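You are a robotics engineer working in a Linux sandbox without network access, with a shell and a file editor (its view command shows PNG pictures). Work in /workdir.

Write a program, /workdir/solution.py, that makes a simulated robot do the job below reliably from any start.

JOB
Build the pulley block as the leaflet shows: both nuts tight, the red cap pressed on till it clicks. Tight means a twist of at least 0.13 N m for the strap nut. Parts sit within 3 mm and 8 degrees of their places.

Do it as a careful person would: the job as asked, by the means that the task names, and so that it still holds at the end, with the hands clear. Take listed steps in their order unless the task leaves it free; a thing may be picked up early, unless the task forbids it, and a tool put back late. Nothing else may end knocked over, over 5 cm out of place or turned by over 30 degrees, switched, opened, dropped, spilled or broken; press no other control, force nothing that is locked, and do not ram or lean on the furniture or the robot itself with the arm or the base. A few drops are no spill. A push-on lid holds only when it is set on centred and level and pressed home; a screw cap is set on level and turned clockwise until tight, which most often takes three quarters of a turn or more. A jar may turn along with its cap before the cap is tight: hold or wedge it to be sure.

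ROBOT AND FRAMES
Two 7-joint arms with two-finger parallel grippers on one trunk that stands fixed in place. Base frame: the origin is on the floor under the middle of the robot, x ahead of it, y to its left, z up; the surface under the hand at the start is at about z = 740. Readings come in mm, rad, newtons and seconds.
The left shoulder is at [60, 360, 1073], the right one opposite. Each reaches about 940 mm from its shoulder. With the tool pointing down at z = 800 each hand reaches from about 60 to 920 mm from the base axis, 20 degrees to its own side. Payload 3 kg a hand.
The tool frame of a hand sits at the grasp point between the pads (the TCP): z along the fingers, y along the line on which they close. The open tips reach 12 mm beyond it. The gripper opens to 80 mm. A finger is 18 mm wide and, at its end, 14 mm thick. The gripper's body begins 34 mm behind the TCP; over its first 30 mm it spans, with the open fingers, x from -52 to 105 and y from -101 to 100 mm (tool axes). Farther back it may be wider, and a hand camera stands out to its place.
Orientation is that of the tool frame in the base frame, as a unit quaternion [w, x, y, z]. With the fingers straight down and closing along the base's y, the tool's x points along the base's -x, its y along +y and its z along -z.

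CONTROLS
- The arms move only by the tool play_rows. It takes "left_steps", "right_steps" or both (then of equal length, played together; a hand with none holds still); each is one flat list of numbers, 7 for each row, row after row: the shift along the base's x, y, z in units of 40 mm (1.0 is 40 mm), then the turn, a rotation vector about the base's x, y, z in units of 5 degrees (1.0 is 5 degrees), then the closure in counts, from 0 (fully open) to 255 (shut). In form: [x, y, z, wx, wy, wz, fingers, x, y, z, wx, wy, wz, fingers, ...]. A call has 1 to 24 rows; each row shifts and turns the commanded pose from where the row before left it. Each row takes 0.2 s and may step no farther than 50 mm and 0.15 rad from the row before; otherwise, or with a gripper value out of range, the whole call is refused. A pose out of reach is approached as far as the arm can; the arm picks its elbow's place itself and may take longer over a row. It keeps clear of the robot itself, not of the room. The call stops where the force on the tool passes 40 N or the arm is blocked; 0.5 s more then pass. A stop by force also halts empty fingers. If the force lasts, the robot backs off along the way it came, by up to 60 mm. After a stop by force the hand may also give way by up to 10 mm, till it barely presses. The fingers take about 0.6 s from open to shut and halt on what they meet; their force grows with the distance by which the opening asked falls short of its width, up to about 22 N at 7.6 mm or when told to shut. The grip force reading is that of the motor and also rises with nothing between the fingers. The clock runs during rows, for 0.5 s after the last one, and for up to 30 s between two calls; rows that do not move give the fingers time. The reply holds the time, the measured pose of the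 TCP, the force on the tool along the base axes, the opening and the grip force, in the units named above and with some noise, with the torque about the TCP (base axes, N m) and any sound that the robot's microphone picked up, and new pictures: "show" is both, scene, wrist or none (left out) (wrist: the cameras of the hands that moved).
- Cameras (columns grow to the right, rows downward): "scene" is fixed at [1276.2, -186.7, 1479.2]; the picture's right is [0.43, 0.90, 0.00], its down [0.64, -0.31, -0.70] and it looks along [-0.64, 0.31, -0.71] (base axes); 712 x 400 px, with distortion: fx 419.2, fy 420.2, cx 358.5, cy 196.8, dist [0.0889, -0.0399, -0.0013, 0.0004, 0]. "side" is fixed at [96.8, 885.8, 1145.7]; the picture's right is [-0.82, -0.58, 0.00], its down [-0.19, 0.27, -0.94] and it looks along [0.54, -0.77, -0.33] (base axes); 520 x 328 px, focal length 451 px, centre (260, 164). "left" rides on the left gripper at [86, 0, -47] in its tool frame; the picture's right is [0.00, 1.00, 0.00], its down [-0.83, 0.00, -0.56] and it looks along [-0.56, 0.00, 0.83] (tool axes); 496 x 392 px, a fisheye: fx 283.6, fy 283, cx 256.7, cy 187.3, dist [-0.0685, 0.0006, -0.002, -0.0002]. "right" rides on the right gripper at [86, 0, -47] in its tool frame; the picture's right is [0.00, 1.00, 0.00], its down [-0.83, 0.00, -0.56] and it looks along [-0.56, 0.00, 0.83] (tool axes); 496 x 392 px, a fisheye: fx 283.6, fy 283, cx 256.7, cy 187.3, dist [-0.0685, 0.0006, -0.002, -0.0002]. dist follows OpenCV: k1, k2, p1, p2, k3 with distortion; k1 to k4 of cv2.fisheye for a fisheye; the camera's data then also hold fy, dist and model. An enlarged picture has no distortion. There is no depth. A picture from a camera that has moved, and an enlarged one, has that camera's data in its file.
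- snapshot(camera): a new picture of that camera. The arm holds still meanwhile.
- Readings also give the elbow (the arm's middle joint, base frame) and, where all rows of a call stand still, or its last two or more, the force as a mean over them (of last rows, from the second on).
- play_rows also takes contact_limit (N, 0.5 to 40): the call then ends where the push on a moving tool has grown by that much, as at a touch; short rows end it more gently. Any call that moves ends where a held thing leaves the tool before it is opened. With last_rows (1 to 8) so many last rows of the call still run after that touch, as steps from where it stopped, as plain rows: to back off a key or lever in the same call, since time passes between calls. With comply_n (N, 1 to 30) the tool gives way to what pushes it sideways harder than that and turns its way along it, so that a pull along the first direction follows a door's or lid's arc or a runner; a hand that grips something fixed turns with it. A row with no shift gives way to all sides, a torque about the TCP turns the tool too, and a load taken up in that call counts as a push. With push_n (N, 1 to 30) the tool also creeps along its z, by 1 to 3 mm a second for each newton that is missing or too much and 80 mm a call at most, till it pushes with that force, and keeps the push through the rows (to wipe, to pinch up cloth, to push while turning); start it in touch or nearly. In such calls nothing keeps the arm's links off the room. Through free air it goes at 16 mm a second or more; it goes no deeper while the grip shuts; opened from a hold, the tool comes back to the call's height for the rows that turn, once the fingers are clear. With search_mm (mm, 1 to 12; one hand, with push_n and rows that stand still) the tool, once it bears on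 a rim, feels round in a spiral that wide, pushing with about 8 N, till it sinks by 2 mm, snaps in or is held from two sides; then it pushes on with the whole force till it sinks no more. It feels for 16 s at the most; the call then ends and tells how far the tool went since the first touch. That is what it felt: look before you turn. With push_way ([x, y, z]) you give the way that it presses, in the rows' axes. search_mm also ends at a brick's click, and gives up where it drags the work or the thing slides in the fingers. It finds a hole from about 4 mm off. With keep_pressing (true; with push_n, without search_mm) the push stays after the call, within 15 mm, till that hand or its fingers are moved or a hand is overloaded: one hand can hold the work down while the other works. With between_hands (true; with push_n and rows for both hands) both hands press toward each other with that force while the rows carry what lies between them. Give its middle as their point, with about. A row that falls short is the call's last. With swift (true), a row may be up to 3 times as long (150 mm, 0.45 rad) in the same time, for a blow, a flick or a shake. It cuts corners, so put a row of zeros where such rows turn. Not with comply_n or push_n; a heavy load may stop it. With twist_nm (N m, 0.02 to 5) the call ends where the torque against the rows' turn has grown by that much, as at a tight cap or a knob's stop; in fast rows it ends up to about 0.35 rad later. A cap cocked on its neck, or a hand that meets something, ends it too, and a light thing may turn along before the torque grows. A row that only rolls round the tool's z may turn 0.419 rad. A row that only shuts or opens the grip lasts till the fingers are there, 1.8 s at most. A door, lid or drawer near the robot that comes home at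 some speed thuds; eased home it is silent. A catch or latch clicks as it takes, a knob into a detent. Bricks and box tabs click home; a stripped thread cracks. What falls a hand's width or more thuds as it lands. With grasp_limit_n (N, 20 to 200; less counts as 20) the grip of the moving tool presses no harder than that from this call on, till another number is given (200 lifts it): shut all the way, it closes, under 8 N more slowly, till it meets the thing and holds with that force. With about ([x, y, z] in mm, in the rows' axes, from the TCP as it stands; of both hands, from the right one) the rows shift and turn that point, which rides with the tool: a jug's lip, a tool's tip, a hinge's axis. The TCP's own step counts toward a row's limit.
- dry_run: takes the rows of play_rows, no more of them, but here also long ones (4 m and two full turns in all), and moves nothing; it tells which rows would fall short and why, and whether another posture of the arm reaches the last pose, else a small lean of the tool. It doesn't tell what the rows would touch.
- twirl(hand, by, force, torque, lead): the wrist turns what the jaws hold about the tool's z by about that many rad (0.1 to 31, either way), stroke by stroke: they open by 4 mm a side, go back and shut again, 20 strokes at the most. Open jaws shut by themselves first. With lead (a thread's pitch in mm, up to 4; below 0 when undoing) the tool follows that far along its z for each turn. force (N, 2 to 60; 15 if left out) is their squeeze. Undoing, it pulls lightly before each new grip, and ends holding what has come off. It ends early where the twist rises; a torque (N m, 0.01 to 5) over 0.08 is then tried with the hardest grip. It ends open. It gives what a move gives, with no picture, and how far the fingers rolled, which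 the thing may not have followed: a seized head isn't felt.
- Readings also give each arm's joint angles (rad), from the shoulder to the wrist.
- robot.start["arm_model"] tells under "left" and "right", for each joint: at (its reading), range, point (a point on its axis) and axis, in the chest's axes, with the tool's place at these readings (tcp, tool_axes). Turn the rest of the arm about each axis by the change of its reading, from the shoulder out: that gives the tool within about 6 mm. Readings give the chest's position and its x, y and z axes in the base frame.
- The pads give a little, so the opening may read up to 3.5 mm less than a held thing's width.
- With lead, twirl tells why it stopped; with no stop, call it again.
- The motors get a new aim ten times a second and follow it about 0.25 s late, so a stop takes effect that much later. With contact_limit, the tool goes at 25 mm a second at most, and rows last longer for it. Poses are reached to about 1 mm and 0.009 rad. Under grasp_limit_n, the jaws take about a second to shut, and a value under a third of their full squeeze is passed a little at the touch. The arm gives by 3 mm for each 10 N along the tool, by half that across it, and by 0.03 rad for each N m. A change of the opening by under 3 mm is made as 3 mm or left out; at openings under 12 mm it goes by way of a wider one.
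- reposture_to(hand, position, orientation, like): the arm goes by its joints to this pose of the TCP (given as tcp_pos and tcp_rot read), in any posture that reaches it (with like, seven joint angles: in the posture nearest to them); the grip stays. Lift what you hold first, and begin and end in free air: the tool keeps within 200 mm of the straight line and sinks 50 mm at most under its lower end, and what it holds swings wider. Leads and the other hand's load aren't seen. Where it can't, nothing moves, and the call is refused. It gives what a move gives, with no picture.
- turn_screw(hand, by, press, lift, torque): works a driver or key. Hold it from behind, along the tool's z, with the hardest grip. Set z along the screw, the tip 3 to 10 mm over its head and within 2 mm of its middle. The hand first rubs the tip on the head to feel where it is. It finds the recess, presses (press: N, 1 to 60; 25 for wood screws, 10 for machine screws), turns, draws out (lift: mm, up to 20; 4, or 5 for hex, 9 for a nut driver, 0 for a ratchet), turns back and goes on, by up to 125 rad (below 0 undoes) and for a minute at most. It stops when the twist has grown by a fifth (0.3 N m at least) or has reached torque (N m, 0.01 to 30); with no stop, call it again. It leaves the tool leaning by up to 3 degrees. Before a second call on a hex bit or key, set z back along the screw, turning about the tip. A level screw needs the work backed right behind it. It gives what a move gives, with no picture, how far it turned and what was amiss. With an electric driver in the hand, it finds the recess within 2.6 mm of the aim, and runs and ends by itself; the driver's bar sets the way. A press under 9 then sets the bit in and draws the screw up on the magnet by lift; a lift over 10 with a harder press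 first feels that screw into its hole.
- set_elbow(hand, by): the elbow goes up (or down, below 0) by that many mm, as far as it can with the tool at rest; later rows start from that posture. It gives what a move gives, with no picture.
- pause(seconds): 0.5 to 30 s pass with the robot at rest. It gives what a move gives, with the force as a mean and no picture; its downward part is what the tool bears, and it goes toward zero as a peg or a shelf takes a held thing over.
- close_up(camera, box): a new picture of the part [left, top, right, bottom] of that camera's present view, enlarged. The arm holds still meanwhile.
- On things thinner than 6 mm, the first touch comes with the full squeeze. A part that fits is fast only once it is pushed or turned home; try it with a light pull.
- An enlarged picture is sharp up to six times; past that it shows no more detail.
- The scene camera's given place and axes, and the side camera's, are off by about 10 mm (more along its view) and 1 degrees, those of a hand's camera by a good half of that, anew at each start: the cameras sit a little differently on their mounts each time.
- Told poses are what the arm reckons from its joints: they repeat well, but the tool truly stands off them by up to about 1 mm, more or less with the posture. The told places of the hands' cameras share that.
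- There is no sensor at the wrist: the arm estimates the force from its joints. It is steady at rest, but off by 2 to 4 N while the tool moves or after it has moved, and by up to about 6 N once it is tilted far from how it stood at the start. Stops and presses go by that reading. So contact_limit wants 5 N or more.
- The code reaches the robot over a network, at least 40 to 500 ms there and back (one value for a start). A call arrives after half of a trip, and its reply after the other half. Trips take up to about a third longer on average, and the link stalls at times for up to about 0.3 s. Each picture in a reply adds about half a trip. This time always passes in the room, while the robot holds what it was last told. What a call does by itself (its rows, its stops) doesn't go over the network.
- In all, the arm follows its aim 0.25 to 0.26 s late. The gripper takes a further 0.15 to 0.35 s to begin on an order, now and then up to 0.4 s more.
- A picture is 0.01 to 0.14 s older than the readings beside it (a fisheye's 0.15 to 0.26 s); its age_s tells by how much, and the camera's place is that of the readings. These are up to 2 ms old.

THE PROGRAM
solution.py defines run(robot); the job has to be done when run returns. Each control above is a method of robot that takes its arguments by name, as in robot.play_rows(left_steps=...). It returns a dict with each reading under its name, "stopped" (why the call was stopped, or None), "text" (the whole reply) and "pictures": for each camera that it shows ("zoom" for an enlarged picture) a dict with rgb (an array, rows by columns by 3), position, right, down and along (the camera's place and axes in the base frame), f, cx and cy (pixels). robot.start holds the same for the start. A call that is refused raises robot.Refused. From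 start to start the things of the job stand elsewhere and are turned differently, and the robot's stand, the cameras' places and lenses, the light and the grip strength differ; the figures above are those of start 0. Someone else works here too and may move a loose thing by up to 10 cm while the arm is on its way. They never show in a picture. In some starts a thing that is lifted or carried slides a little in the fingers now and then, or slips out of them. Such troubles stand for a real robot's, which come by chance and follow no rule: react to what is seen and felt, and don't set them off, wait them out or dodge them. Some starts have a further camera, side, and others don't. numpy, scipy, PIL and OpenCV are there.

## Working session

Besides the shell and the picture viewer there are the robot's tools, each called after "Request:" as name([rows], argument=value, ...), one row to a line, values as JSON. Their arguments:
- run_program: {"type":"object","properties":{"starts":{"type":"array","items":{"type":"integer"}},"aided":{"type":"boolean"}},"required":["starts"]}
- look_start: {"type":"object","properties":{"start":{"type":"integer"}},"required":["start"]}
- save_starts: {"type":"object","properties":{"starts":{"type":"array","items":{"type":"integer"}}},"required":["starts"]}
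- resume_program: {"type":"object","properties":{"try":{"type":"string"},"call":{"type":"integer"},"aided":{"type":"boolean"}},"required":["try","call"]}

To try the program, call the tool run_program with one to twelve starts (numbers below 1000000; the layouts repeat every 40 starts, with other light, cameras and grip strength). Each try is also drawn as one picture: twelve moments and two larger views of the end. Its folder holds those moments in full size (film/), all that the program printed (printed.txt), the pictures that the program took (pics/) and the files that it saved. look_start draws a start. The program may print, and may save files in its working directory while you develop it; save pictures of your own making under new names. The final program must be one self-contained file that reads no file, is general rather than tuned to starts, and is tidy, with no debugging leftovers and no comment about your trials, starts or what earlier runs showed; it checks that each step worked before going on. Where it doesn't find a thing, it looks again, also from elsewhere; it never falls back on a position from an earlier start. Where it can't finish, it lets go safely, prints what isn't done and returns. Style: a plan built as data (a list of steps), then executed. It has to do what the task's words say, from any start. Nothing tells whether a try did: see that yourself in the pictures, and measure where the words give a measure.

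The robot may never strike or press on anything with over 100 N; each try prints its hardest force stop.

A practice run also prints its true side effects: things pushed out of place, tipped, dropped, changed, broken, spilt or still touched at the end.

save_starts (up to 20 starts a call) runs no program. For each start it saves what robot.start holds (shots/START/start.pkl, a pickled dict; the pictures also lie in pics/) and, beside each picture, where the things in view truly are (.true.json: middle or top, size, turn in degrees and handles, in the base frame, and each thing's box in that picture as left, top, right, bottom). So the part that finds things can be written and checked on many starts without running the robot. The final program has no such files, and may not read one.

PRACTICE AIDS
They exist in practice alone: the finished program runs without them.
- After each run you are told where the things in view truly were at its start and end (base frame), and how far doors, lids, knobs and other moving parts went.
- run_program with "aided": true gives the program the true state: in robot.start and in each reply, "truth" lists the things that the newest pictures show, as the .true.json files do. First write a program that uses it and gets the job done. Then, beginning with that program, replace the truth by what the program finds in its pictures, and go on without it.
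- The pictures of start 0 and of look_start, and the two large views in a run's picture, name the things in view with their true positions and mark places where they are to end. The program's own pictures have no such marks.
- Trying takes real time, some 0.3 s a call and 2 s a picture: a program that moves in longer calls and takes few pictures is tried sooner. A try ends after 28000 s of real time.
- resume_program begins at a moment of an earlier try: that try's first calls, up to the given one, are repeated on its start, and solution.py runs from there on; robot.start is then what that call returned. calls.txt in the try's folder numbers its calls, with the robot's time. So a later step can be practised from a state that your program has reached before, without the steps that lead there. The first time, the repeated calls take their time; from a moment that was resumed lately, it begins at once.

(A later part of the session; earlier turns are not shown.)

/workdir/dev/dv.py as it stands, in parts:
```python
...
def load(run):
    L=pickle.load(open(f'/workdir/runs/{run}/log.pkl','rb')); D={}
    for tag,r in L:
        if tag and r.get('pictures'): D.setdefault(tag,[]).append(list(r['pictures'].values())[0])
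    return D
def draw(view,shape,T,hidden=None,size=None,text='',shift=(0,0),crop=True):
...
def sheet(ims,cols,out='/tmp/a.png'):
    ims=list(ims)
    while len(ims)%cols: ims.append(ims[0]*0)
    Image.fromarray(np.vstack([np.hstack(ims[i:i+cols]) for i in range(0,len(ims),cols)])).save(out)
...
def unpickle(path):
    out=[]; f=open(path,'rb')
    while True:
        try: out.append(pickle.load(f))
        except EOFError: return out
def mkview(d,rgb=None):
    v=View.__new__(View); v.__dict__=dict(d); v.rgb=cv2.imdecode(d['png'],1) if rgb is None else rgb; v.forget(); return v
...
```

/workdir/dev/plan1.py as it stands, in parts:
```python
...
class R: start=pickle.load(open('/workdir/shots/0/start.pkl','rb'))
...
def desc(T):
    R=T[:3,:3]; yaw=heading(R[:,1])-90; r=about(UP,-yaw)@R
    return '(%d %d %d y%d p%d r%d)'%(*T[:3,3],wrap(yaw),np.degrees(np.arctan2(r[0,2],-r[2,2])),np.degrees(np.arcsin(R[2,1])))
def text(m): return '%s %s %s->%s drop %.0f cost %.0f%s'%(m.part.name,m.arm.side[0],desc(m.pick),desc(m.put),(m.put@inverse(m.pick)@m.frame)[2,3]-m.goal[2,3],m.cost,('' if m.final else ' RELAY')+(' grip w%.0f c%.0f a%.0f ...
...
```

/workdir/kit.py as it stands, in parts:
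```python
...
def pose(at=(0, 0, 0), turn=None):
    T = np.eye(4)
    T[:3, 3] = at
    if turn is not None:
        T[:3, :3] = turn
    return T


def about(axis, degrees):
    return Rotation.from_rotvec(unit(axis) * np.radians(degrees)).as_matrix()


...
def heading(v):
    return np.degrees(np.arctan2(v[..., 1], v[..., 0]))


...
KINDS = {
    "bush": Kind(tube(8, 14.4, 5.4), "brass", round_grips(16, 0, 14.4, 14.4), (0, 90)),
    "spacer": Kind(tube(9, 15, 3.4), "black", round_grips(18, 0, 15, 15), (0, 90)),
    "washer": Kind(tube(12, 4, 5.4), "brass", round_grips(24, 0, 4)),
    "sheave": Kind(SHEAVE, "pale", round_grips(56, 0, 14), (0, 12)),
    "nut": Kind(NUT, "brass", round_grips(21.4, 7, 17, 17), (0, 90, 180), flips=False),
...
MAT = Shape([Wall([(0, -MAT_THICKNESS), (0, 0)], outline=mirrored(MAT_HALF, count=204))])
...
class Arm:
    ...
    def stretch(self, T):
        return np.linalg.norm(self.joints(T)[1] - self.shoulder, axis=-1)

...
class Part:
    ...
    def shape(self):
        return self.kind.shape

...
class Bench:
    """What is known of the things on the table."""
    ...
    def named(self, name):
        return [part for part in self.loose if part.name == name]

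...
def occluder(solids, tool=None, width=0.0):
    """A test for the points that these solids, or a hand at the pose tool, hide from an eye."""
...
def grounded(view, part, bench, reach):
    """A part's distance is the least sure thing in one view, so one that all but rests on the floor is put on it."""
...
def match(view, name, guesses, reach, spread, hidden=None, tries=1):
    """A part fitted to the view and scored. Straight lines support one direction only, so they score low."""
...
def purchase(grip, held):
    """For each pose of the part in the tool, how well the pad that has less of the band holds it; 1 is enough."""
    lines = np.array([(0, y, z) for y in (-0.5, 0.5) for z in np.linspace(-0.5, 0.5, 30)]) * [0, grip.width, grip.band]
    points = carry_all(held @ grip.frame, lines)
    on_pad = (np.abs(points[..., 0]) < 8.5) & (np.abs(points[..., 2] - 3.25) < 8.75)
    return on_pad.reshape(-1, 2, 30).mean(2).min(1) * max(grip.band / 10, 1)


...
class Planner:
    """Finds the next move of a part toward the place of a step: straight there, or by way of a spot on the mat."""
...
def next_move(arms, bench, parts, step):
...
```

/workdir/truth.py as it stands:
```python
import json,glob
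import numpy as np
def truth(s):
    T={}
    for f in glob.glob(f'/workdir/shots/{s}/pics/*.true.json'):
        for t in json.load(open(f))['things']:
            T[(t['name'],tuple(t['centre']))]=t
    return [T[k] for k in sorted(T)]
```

```bash
cd /workdir/runs && grep -v "seen" 025_start4/trace.txt | cut -c1-170 | head -12; sed -n 40,52p 025_start4/calls.txt | cut -c1-260; ../py -c "
import pickle,numpy as np
s=pickle.load(open('/workdir/shots/0/start.pkl','rb'));print(s['arm_model']['left'])"; ls 025_start4 025_start4/film
```

```text
  13   22.6 mount sup 0.67 [716.2 0.5 749.2] 90.2 [6.3 -0.6 -3.7]
  26   50.7 mount sup 0.66 [715.8 -0.2 749.0] 90.0 [-1.1 -4.1 -1.1]
  48   90.0     play_rows l {} tcp [813.3 18.8 907.2] F [-1.2 3.0 1.8] w 79.9    OUT OF REACH
  48   90.0        n: row 2 (row 2: joint 4 at its end (1 is at the shoulder); short by 25.0 mm and 0.0 rad)
  48   90.0        JOINTS left [0.48 1.49 -0.64 0.11 0.56 1.41 0.43] [813 19 907]
  50   91.7     play_rows l {} tcp [812.7 18.0 907.2] F [0.3 1.3 1.7] w 79.9    OUT OF REACH
  50   91.7        n: row 2 (row 2: joint 4 at its end (1 is at the shoulder); short by 41.0 mm and 0.0 rad)
  50   91.7        JOINTS left [0.48 1.49 -0.64 0.10 0.56 1.41 0.43] [813 18 907]
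  52   93.6     play_rows l {} tcp [812.7 17.9 907.0] F [0.0 0.5 1.7] w 79.9    OUT OF REACH
  52   93.6        n: row 2 (row 2: joint 4 at its end (1 is at the shoulder); short by 40.0 mm and 0.0 rad)
  52   93.6        JOINTS left [0.48 1.49 -0.66 0.10 0.59 1.41 0.43] [813 18 907]
  54   95.3     play_rows l {} tcp [812.4 19.4 906.8] F [0.7 0.7 0.8] w 79.9    OUT OF REACH
40 73.7 s close_up
41 75.9 s play_rows
42 76.2 s close_up
43 78.6 s play_rows
44 79.0 s close_up
45 83.0 s play_rows
46 87.8 s play_rows
47 88.2 s close_up
48 90.0 s play_rows
49 90.3 s close_up
50 91.7 s play_rows
51 92.0 s close_up
52 93.6 s play_rows
{'at': [0.02531, -0.26477, -0.00489, 2.55028, 0.00192, 0.85382, 0.02059], 'range': [[-2.86234, 2.86234], [-1.72788, 1.72788], [-2.86234, 2.86234], [0.10472, 3.03687], [-2.86234, 2.86234], [-0.57596, 3.12414], [-3.64774, 2.07694]], 'point': [[60.0, 360.0, 0.0], [60.0, 360.0, 0.0], [-22.7, 362.1, 305.0], [56.9, 360.5, 326.6], [401.0, 353.2, 137.3], [401.0, 353.2, 137.3], [489.2, 351.2, 30.5]], 'axis': [[0.0, 0.0, -1.0], [0.0252, 0.9997, 0.0], [0.2617, -0.0066, -0.9651], [0.0205, 0.9998, -0.0013], [-0.7552, 0.0163, 0.6553], [0.0192, 0.9998, -0.0028], [-0.0024, 0.0028, 1.0]], 'slides': [False, False, False, False, False, False, False], 'tcp': [489.4, 350.9, -69.5], 'tool_axes': [[-1.0, -0.0014, -0.0023], [-0.0014, 1.0, -0.0028], [0.0024, -0.0028, -1.0]]}
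025_start4:
calls.txt
film
film.png
fits.pkl
fits0.jpg
pics
printed.txt
solution.py
trace.txt

025_start4/film:
00_0s.png
01_30s.png
02_68s.png
03_94s.png
04_151s.png
05_201s.png
06_282s.png
07_355s.png
08_463s.png
09_578s.png
10_865s.png
11_998s.png
```

View /workdir/runs/025_start4/film.png

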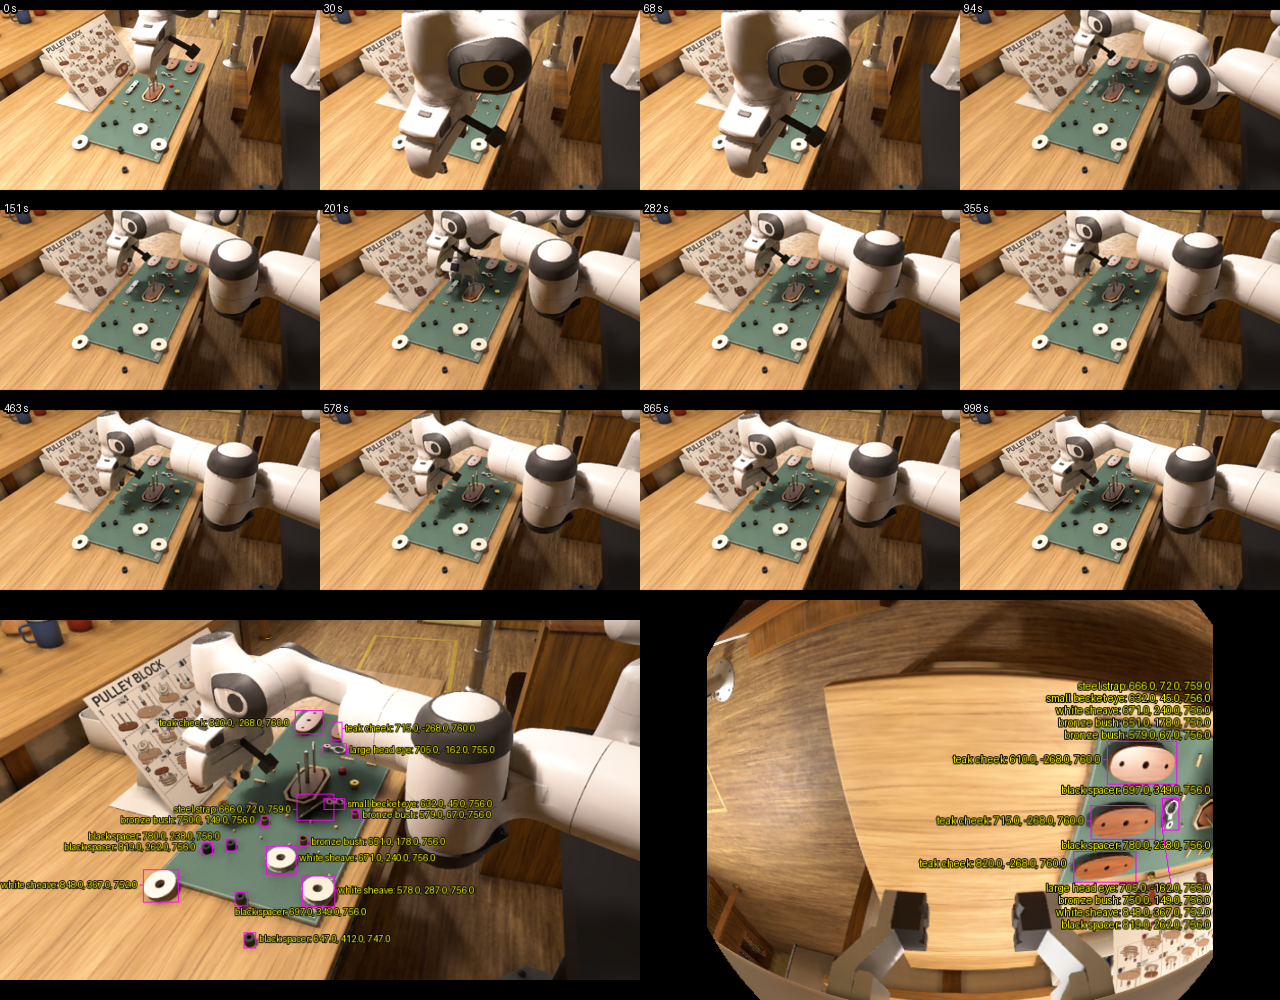

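```bash
cd /workdir/runs && sed -n 52,66p 025_start11/trace.txt | cut -c1-230; grep -c . 025_start11/trace.txt; grep -h "OUT OF\|JOINTS" 025_start{1,2,5,6,9,11,22}/trace.txt | cut -c1-150 | head -20; cd /workdir; cat > /tmp/v.py <<'EOF'
import sys; sys.path[:0]=['/workdir','/workdir/dev']
from dv import *
import glob
def pic(run,n):
    fs=sorted(glob.glob(f'/workdir/runs/{run}/pics/*_zoom.png'),key=lambda p:int(p.split('/')[-1].split('_')[0])); return np.array(Image.open(fs[n-1]).convert('RGB'))
ims=[]
for run,n in (('025_start11',34),('025_start11',35),('025_start11',36),('025_start6',149),('025_start9',4),('025_start9',190)):
    im=pic(run,n)[::-1,::-1]; k=420/max(im.shape[:2]); im=cv2.resize(im,None,fx=k,fy=k); o=np.zeros((420,420,3),np.uint8); o[:im.shape[0],:im.shape[1]]=im; ims.append(o)
sheet(ims,3)
EOF
./py /tmp/v.py
```

```text
  69  110.4 survey done; missing {} cpu 73
  69  110.4 STEP 0 bush cpu 73 real 346
  71  144.8      fit examine strap pic 34 sup 0.75 d [0.2 0.1 0.4] rot [-0.1 -7.0 -0.3]
  74  150.0      fit there strap pic 35 sup 0.73 d [0.5 0.1 -0.5] rot [0.2 0.3 -0.0]
  78  156.0     play_rows l {'contact_limit': 7.0} tcp [872.4 143.7 771.8] F [-0.9 -2.7 1.4] w 31.6    
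  80  158.6   take strap l (872 144 771 y89 p-42 r-12)->(617 148 767 y-165 p-42 r-6) drop 6 cost 78 RELAY w 31.1 g 0 FAILED
  82  161.8      fit examine strap pic 36 sup 0.19 d [0.9 2.8 -1.5] rot [0.5 2.2 0.3]
  82  161.8      fit examine strap pic 36 sup 0.75 d [0.7 2.8 8.9] rot [-5.9 -3.4 66.4]
  84  168.6      fit examine bush pic 37 sup 0.74 d [0.3 0.5 0.3] rot [0.5 0.1 -2.4]
  87  172.6      fit there bush pic 38 sup 0.82 d [-0.0 -0.3 0.0] rot [0.4 0.0 -0.7]
  90  177.6     play_rows l {'contact_limit': 7.0} tcp [647.9 246.4 763.3] F [0.1 -1.9 -0.2] w 25.1    
  91  179.0   take bush l (647 247 763 y-59 p0 r0)->(765 99 812 y-60 p0 r0) drop 39 cost 4 w 15.1 g 26 
  93  182.3      fit load bush pic 39 sup 0.81 d [-0.5 -0.2 0.2] rot [24.0 13.1 -0.0]
  94  182.3      fit pins PINS pic 40 sup 0.58 d [-0.2 0.0 -0.4] rot [0.0 -0.0 6.0]
  94  182.3      base [765.0 100.0 748.6] 89.9
291
  10   17.4        JOINTS left [1.59 0.81 -0.96 1.91 0.19 0.66 1.33] [588 -20 895]
  50   79.1        JOINTS left [1.64 0.21 -0.87 2.42 0.09 0.46 0.70] [447 15 907]
  52   81.0        JOINTS left [1.56 -0.15 -1.13 2.68 -0.53 0.41 0.89] [448 160 907]
  66   94.8        JOINTS left [1.90 -0.37 -2.11 2.34 -0.58 0.51 0.23] [594 450 908]
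  67   97.1        JOINTS left [1.03 -0.27 -1.31 2.28 -0.32 0.95 -0.09] [540 520 1020]
 122  242.5        JOINTS right [-2.11 0.27 1.82 2.27 -0.31 0.96 -0.09] [540 -520 1020]
 123  243.7        JOINTS right [-2.11 0.27 1.82 2.27 -0.31 0.96 -0.09] [540 -520 1020]
  10   20.7        JOINTS left [1.93 0.98 -1.27 2.22 0.68 0.65 1.03] [541 73 895]
  12   23.3        JOINTS left [1.44 0.64 -1.05 2.05 0.72 0.89 0.38] [585 107 901]
  14   30.0        JOINTS left [1.49 0.25 -1.84 2.28 0.30 0.95 -0.54] [540 520 1020]
  48   87.2        JOINTS left [1.61 0.41 -1.08 2.33 0.56 0.52 0.11] [543 115 907]
  50   89.7        JOINTS left [2.58 0.36 -1.81 2.73 0.56 0.43 0.28] [399 115 907]
  51   93.2        JOINTS left [2.04 0.09 -2.38 2.28 0.08 0.93 -0.39] [540 521 1020]
 308  618.5        JOINTS right [-2.14 0.26 1.85 2.29 -0.30 0.95 -0.10] [538 -521 1020]
 309  619.9        JOINTS right [-2.13 0.24 1.84 2.28 -0.30 0.95 -0.10] [540 -521 1020]
 609 1351.3        JOINTS left [1.50 0.30 -0.98 2.33 0.12 0.66 1.57] [520 127 907]
 619 1361.2        JOINTS left [1.53 0.13 -1.29 2.53 -0.09 0.55 1.46] [519 271 907]
 621 1363.3        JOINTS left [1.34 0.06 -1.44 2.58 -0.20 0.48 1.22] [520 417 908]
 301  525.9     play_rows l {} tcp [846.8 194.1 928.1] F [-1.7 -1.4 1.5] w 27.2    OUT OF REACH
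 301  525.9        JOINTS left [0.22 1.22 -0.03 0.49 0.03 1.44 1.19] [847 194 928]
```

View /tmp/a.png

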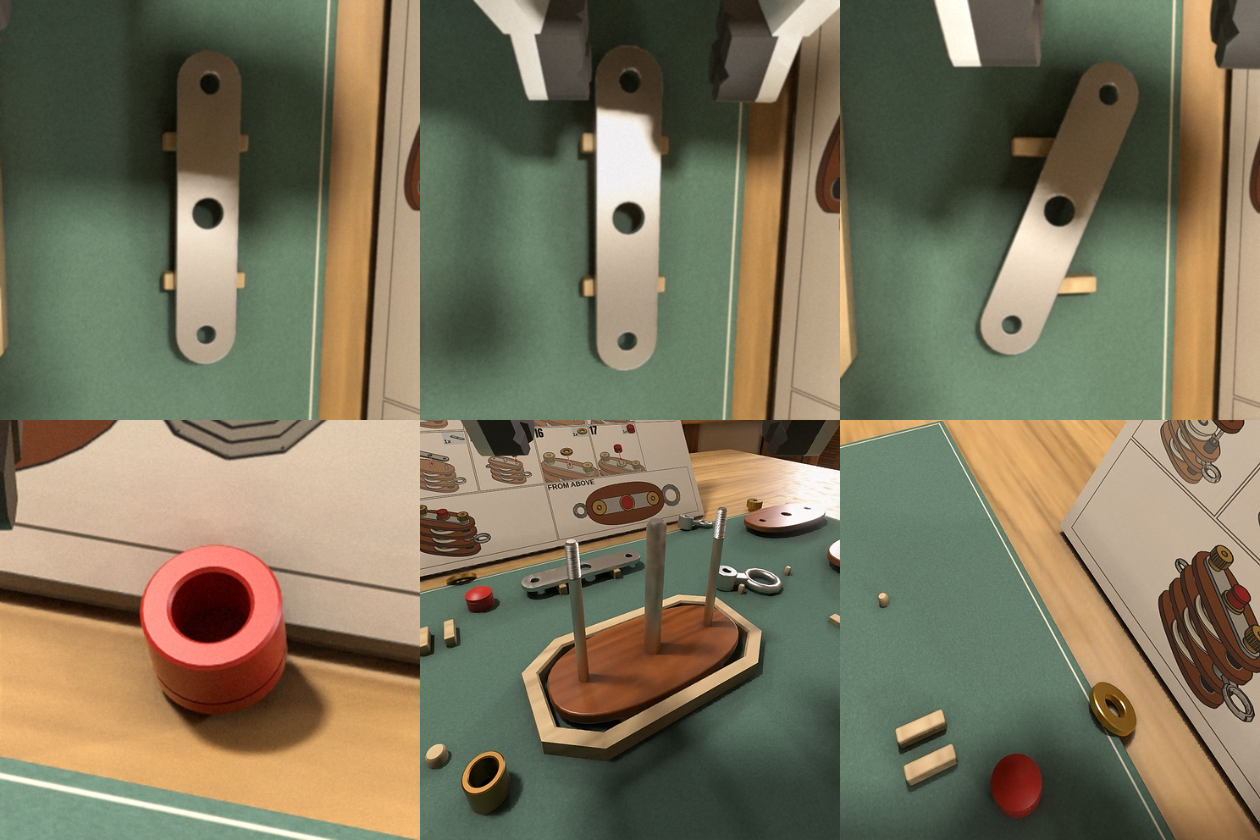

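```bash
cd /workdir && cat >> dev/dv.py <<'EOF'
import glob
def pic(run,n):
    fs=sorted(glob.glob(f'/workdir/runs/{run}/pics/*_zoom.png'),key=lambda p:int(p.split('/')[-1].split('_')[0])); return np.array(Image.open(fs[n-1]).convert('RGB'))
def records(run): return unpickle(f'/workdir/runs/{run}/fits.pkl')
def view_of(run,r): return mkview(r['view'],pic(run,r['view']['n']))
def bench_rec(run):
    r=[r for r in records(run) if r['ctx']=='bench'][0]; b=Bench(r['mat']); b.loose=[Part(n,p) for n,p in r['parts']]; return b
EOF
cat > /tmp/v.py <<'EOF'
import sys; sys.path[:0]=['/workdir','/workdir/dev']
from dv import *
run='025_start9'; b=bench_rec(run); R=records(run); ims=[]; seen=set(); views=[]
for r in R:
    if r['ctx']=='identify' and np.linalg.norm(r['point'][:2]-[828,95])<25 and r['view']['n'] not in seen:
        seen.add(r['view']['n']); v=view_of(run,r); k=KINDS['washer']; views.append(v)
        G=[pose(np.array([828,95,751])-about((0,1,0),t)@k.shape.middle,about((0,1,0),t)) for t in range(-45,46,15)]
        p=match(v,'washer',G,14,[3,3,4,4,4,8],occluder([(MAT,b.mat)]),tries=3); print(v.n,r['shape'],round(r['score'],2),'->',round(p.score,2),p.middle,p.pose[:3,2],round(p.tilt))
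        ims.append(draw(v,p.shape,p.pose,size=250,text='%d %.2f'%(v.n,p.score)))
print(b.mat[:3,3],heading(b.mat[:3,0]))
run='025_start6'; b=bench_rec(run); R=records(run); print(b.mat[:3,3],[(p.middle,p.tilt) for p in b.named('cap')])
for r in R[-4:]:
    v=view_of(run,r); p=Part('cap',r['pose']); print(p.middle,p.tilt); ims.append(draw(v,p.shape,p.pose,size=250,text='%.2f'%r['support']))
sheet(ims,5)
EOF
./py /tmp/v.py
```

```text
27 nut 0.31 -> 0.62 [828.18  97.48 748.82] [0.67 0.   0.74] 42
22 bush 0.27 -> 0.58 [828.06  98.03 749.32] [0.68 0.   0.74] 43
4 washer 0.4 -> -0.13 [842.25  90.07 751.09] [ 0.46 -0.01  0.89] 27
41 spacer 0.24 -> 0.59 [828.35  98.25 748.35] [0.68 0.   0.73] 43
190 washer 0.19 -> 0.72 [828.65  96.27 750.36] [0.62 0.01 0.78] 39
185 washer 0.3 -> 0.61 [828.57  96.78 748.58] [0.62 0.   0.79] 38
197 washer 0.0 -> 0.74 [828.55  97.06 749.71] [0.62 0.01 0.78] 39
200 washer 0.11 -> 0.7 [828.49  97.2  750.06] [0.63 0.01 0.78] 39
214 washer 0.22 -> 0.66 [828.74  98.42 750.15] [ 0.61 -0.    0.79] 38
219 washer 0.14 -> 0.66 [830.14  98.42 748.62] [0.63 0.01 0.78] 39
226 washer 0.14 -> 0.73 [829.31  98.01 750.21] [0.62 0.   0.79] 38
234 washer 0.35 -> 0.67 [828.55  97.94 748.64] [ 0.62 -0.    0.78] 38
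239 washer 0.35 -> 0.67 [828.89  97.55 748.88] [0.62 0.01 0.78] 38
255 washer 0.0 -> 0.67 [828.91  97.56 748.98] [0.62 0.   0.78] 39
256 washer 0.0 -> 0.61 [828.61  97.67 749.32] [0.63 0.   0.78] 39
[665.26   0.15 749.  ] 0.01664524902998073
[714.55  50.76 749.  ] [(array([ 903.48, -114.78,  748.52]), 163.47865676562665)]
[ 903.33 -115.04  750.08] 159.63640951883806
[ 909.53 -113.09  746.99] 19.935806462051573
[ 909.12 -113.06  747.68] 5.505707932921151
[ 909.89 -113.08  744.57] 173.57984050719045
```

View /tmp/a.png

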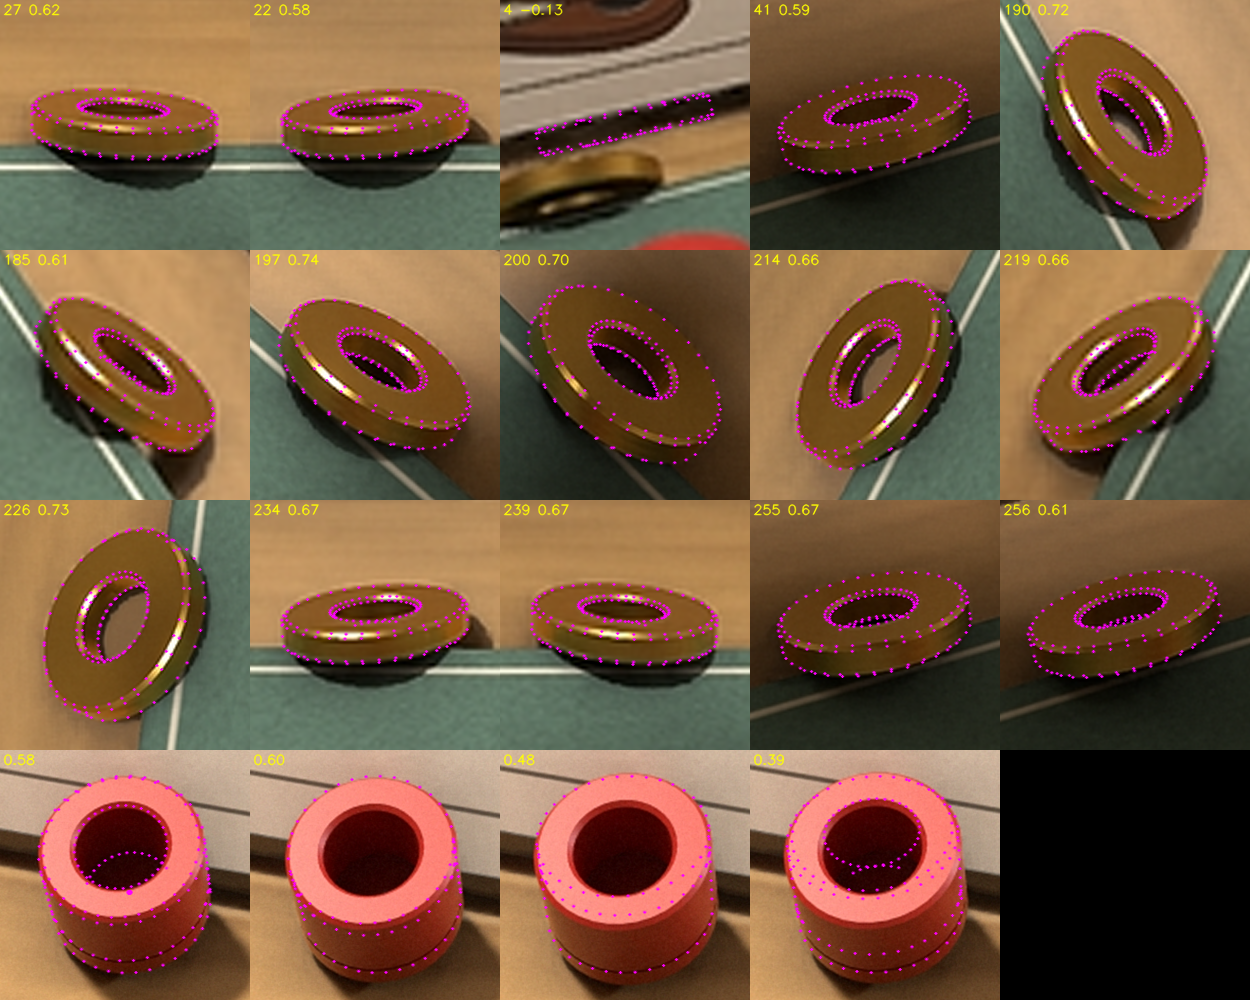

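```bash
cd /workdir && cat > /tmp/v.py <<'EOF'
import sys; sys.path[:0]=['/workdir','/workdir/dev']
from plan1 import *
def show(b,part,step):
    pl=Planner(arms,b,part,step)
    for arm,grip,poses,frames,costs in pl.taken:
        k=costs.argmin(); print('  ',arm.side,'w%.0f c%.0f a%.0f'%(grip.width,grip.cost,grip.aside),len(poses),desc(poses[k]),'%.0f'%costs[k],purchase(grip,np.linalg.inv(poses[k:k+1])@frames[k:k+1]),'%.0f'%arm.stretch(poses[k]))
    m=next_move(arms,b,[part],step); print(text(m) if m else None)
run='025_start6'; b=bench_rec(run); R=records(run); b.built=PLAN[:19]; r=R[-4]
p=grounded(view_of(run,r),Part('cap',r['pose']),b,3); print(p.middle,p.pose[:3,2]); b.loose=[p]; show(b,p,PLAN[19])
run='025_start9'; b=bench_rec(run); b.built=PLAN[:18]; Rm=about((0,1,0),39)
p=Part('washer',pose(np.array([828.6,97.5,749.3])-Rm@[0,0,2],Rm)); b.loose=b.named('cap')+[p]; show(b,p,PLAN[18])
EOF
./py /tmp/v.py
```

```text
[ 904.81 -114.66  748.79] [ 0.35 -0.03 -0.94]
   right w19 c0 a0 9 (898 -114 755 y175 p-38 r0) 16 [0.73] 711
   right w19 c8 a-14 8 (896 -100 755 y175 p-38 r0) 29 [0.57] 714
   right w19 c8 a14 9 (897 -128 755 y175 p-38 r0) 24 [0.73] 706
   right w19 c14 a-24 5 (901 -90 758 y175 p-44 r0) 38 [0.7] 716
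   right w19 c14 a24 10 (896 -138 755 y175 p-38 r0) 30 [0.73] 703
None
   left w24 c0 a0 8 (832 97 759 y0 p14 r0) 10 [1.] 693
None
```

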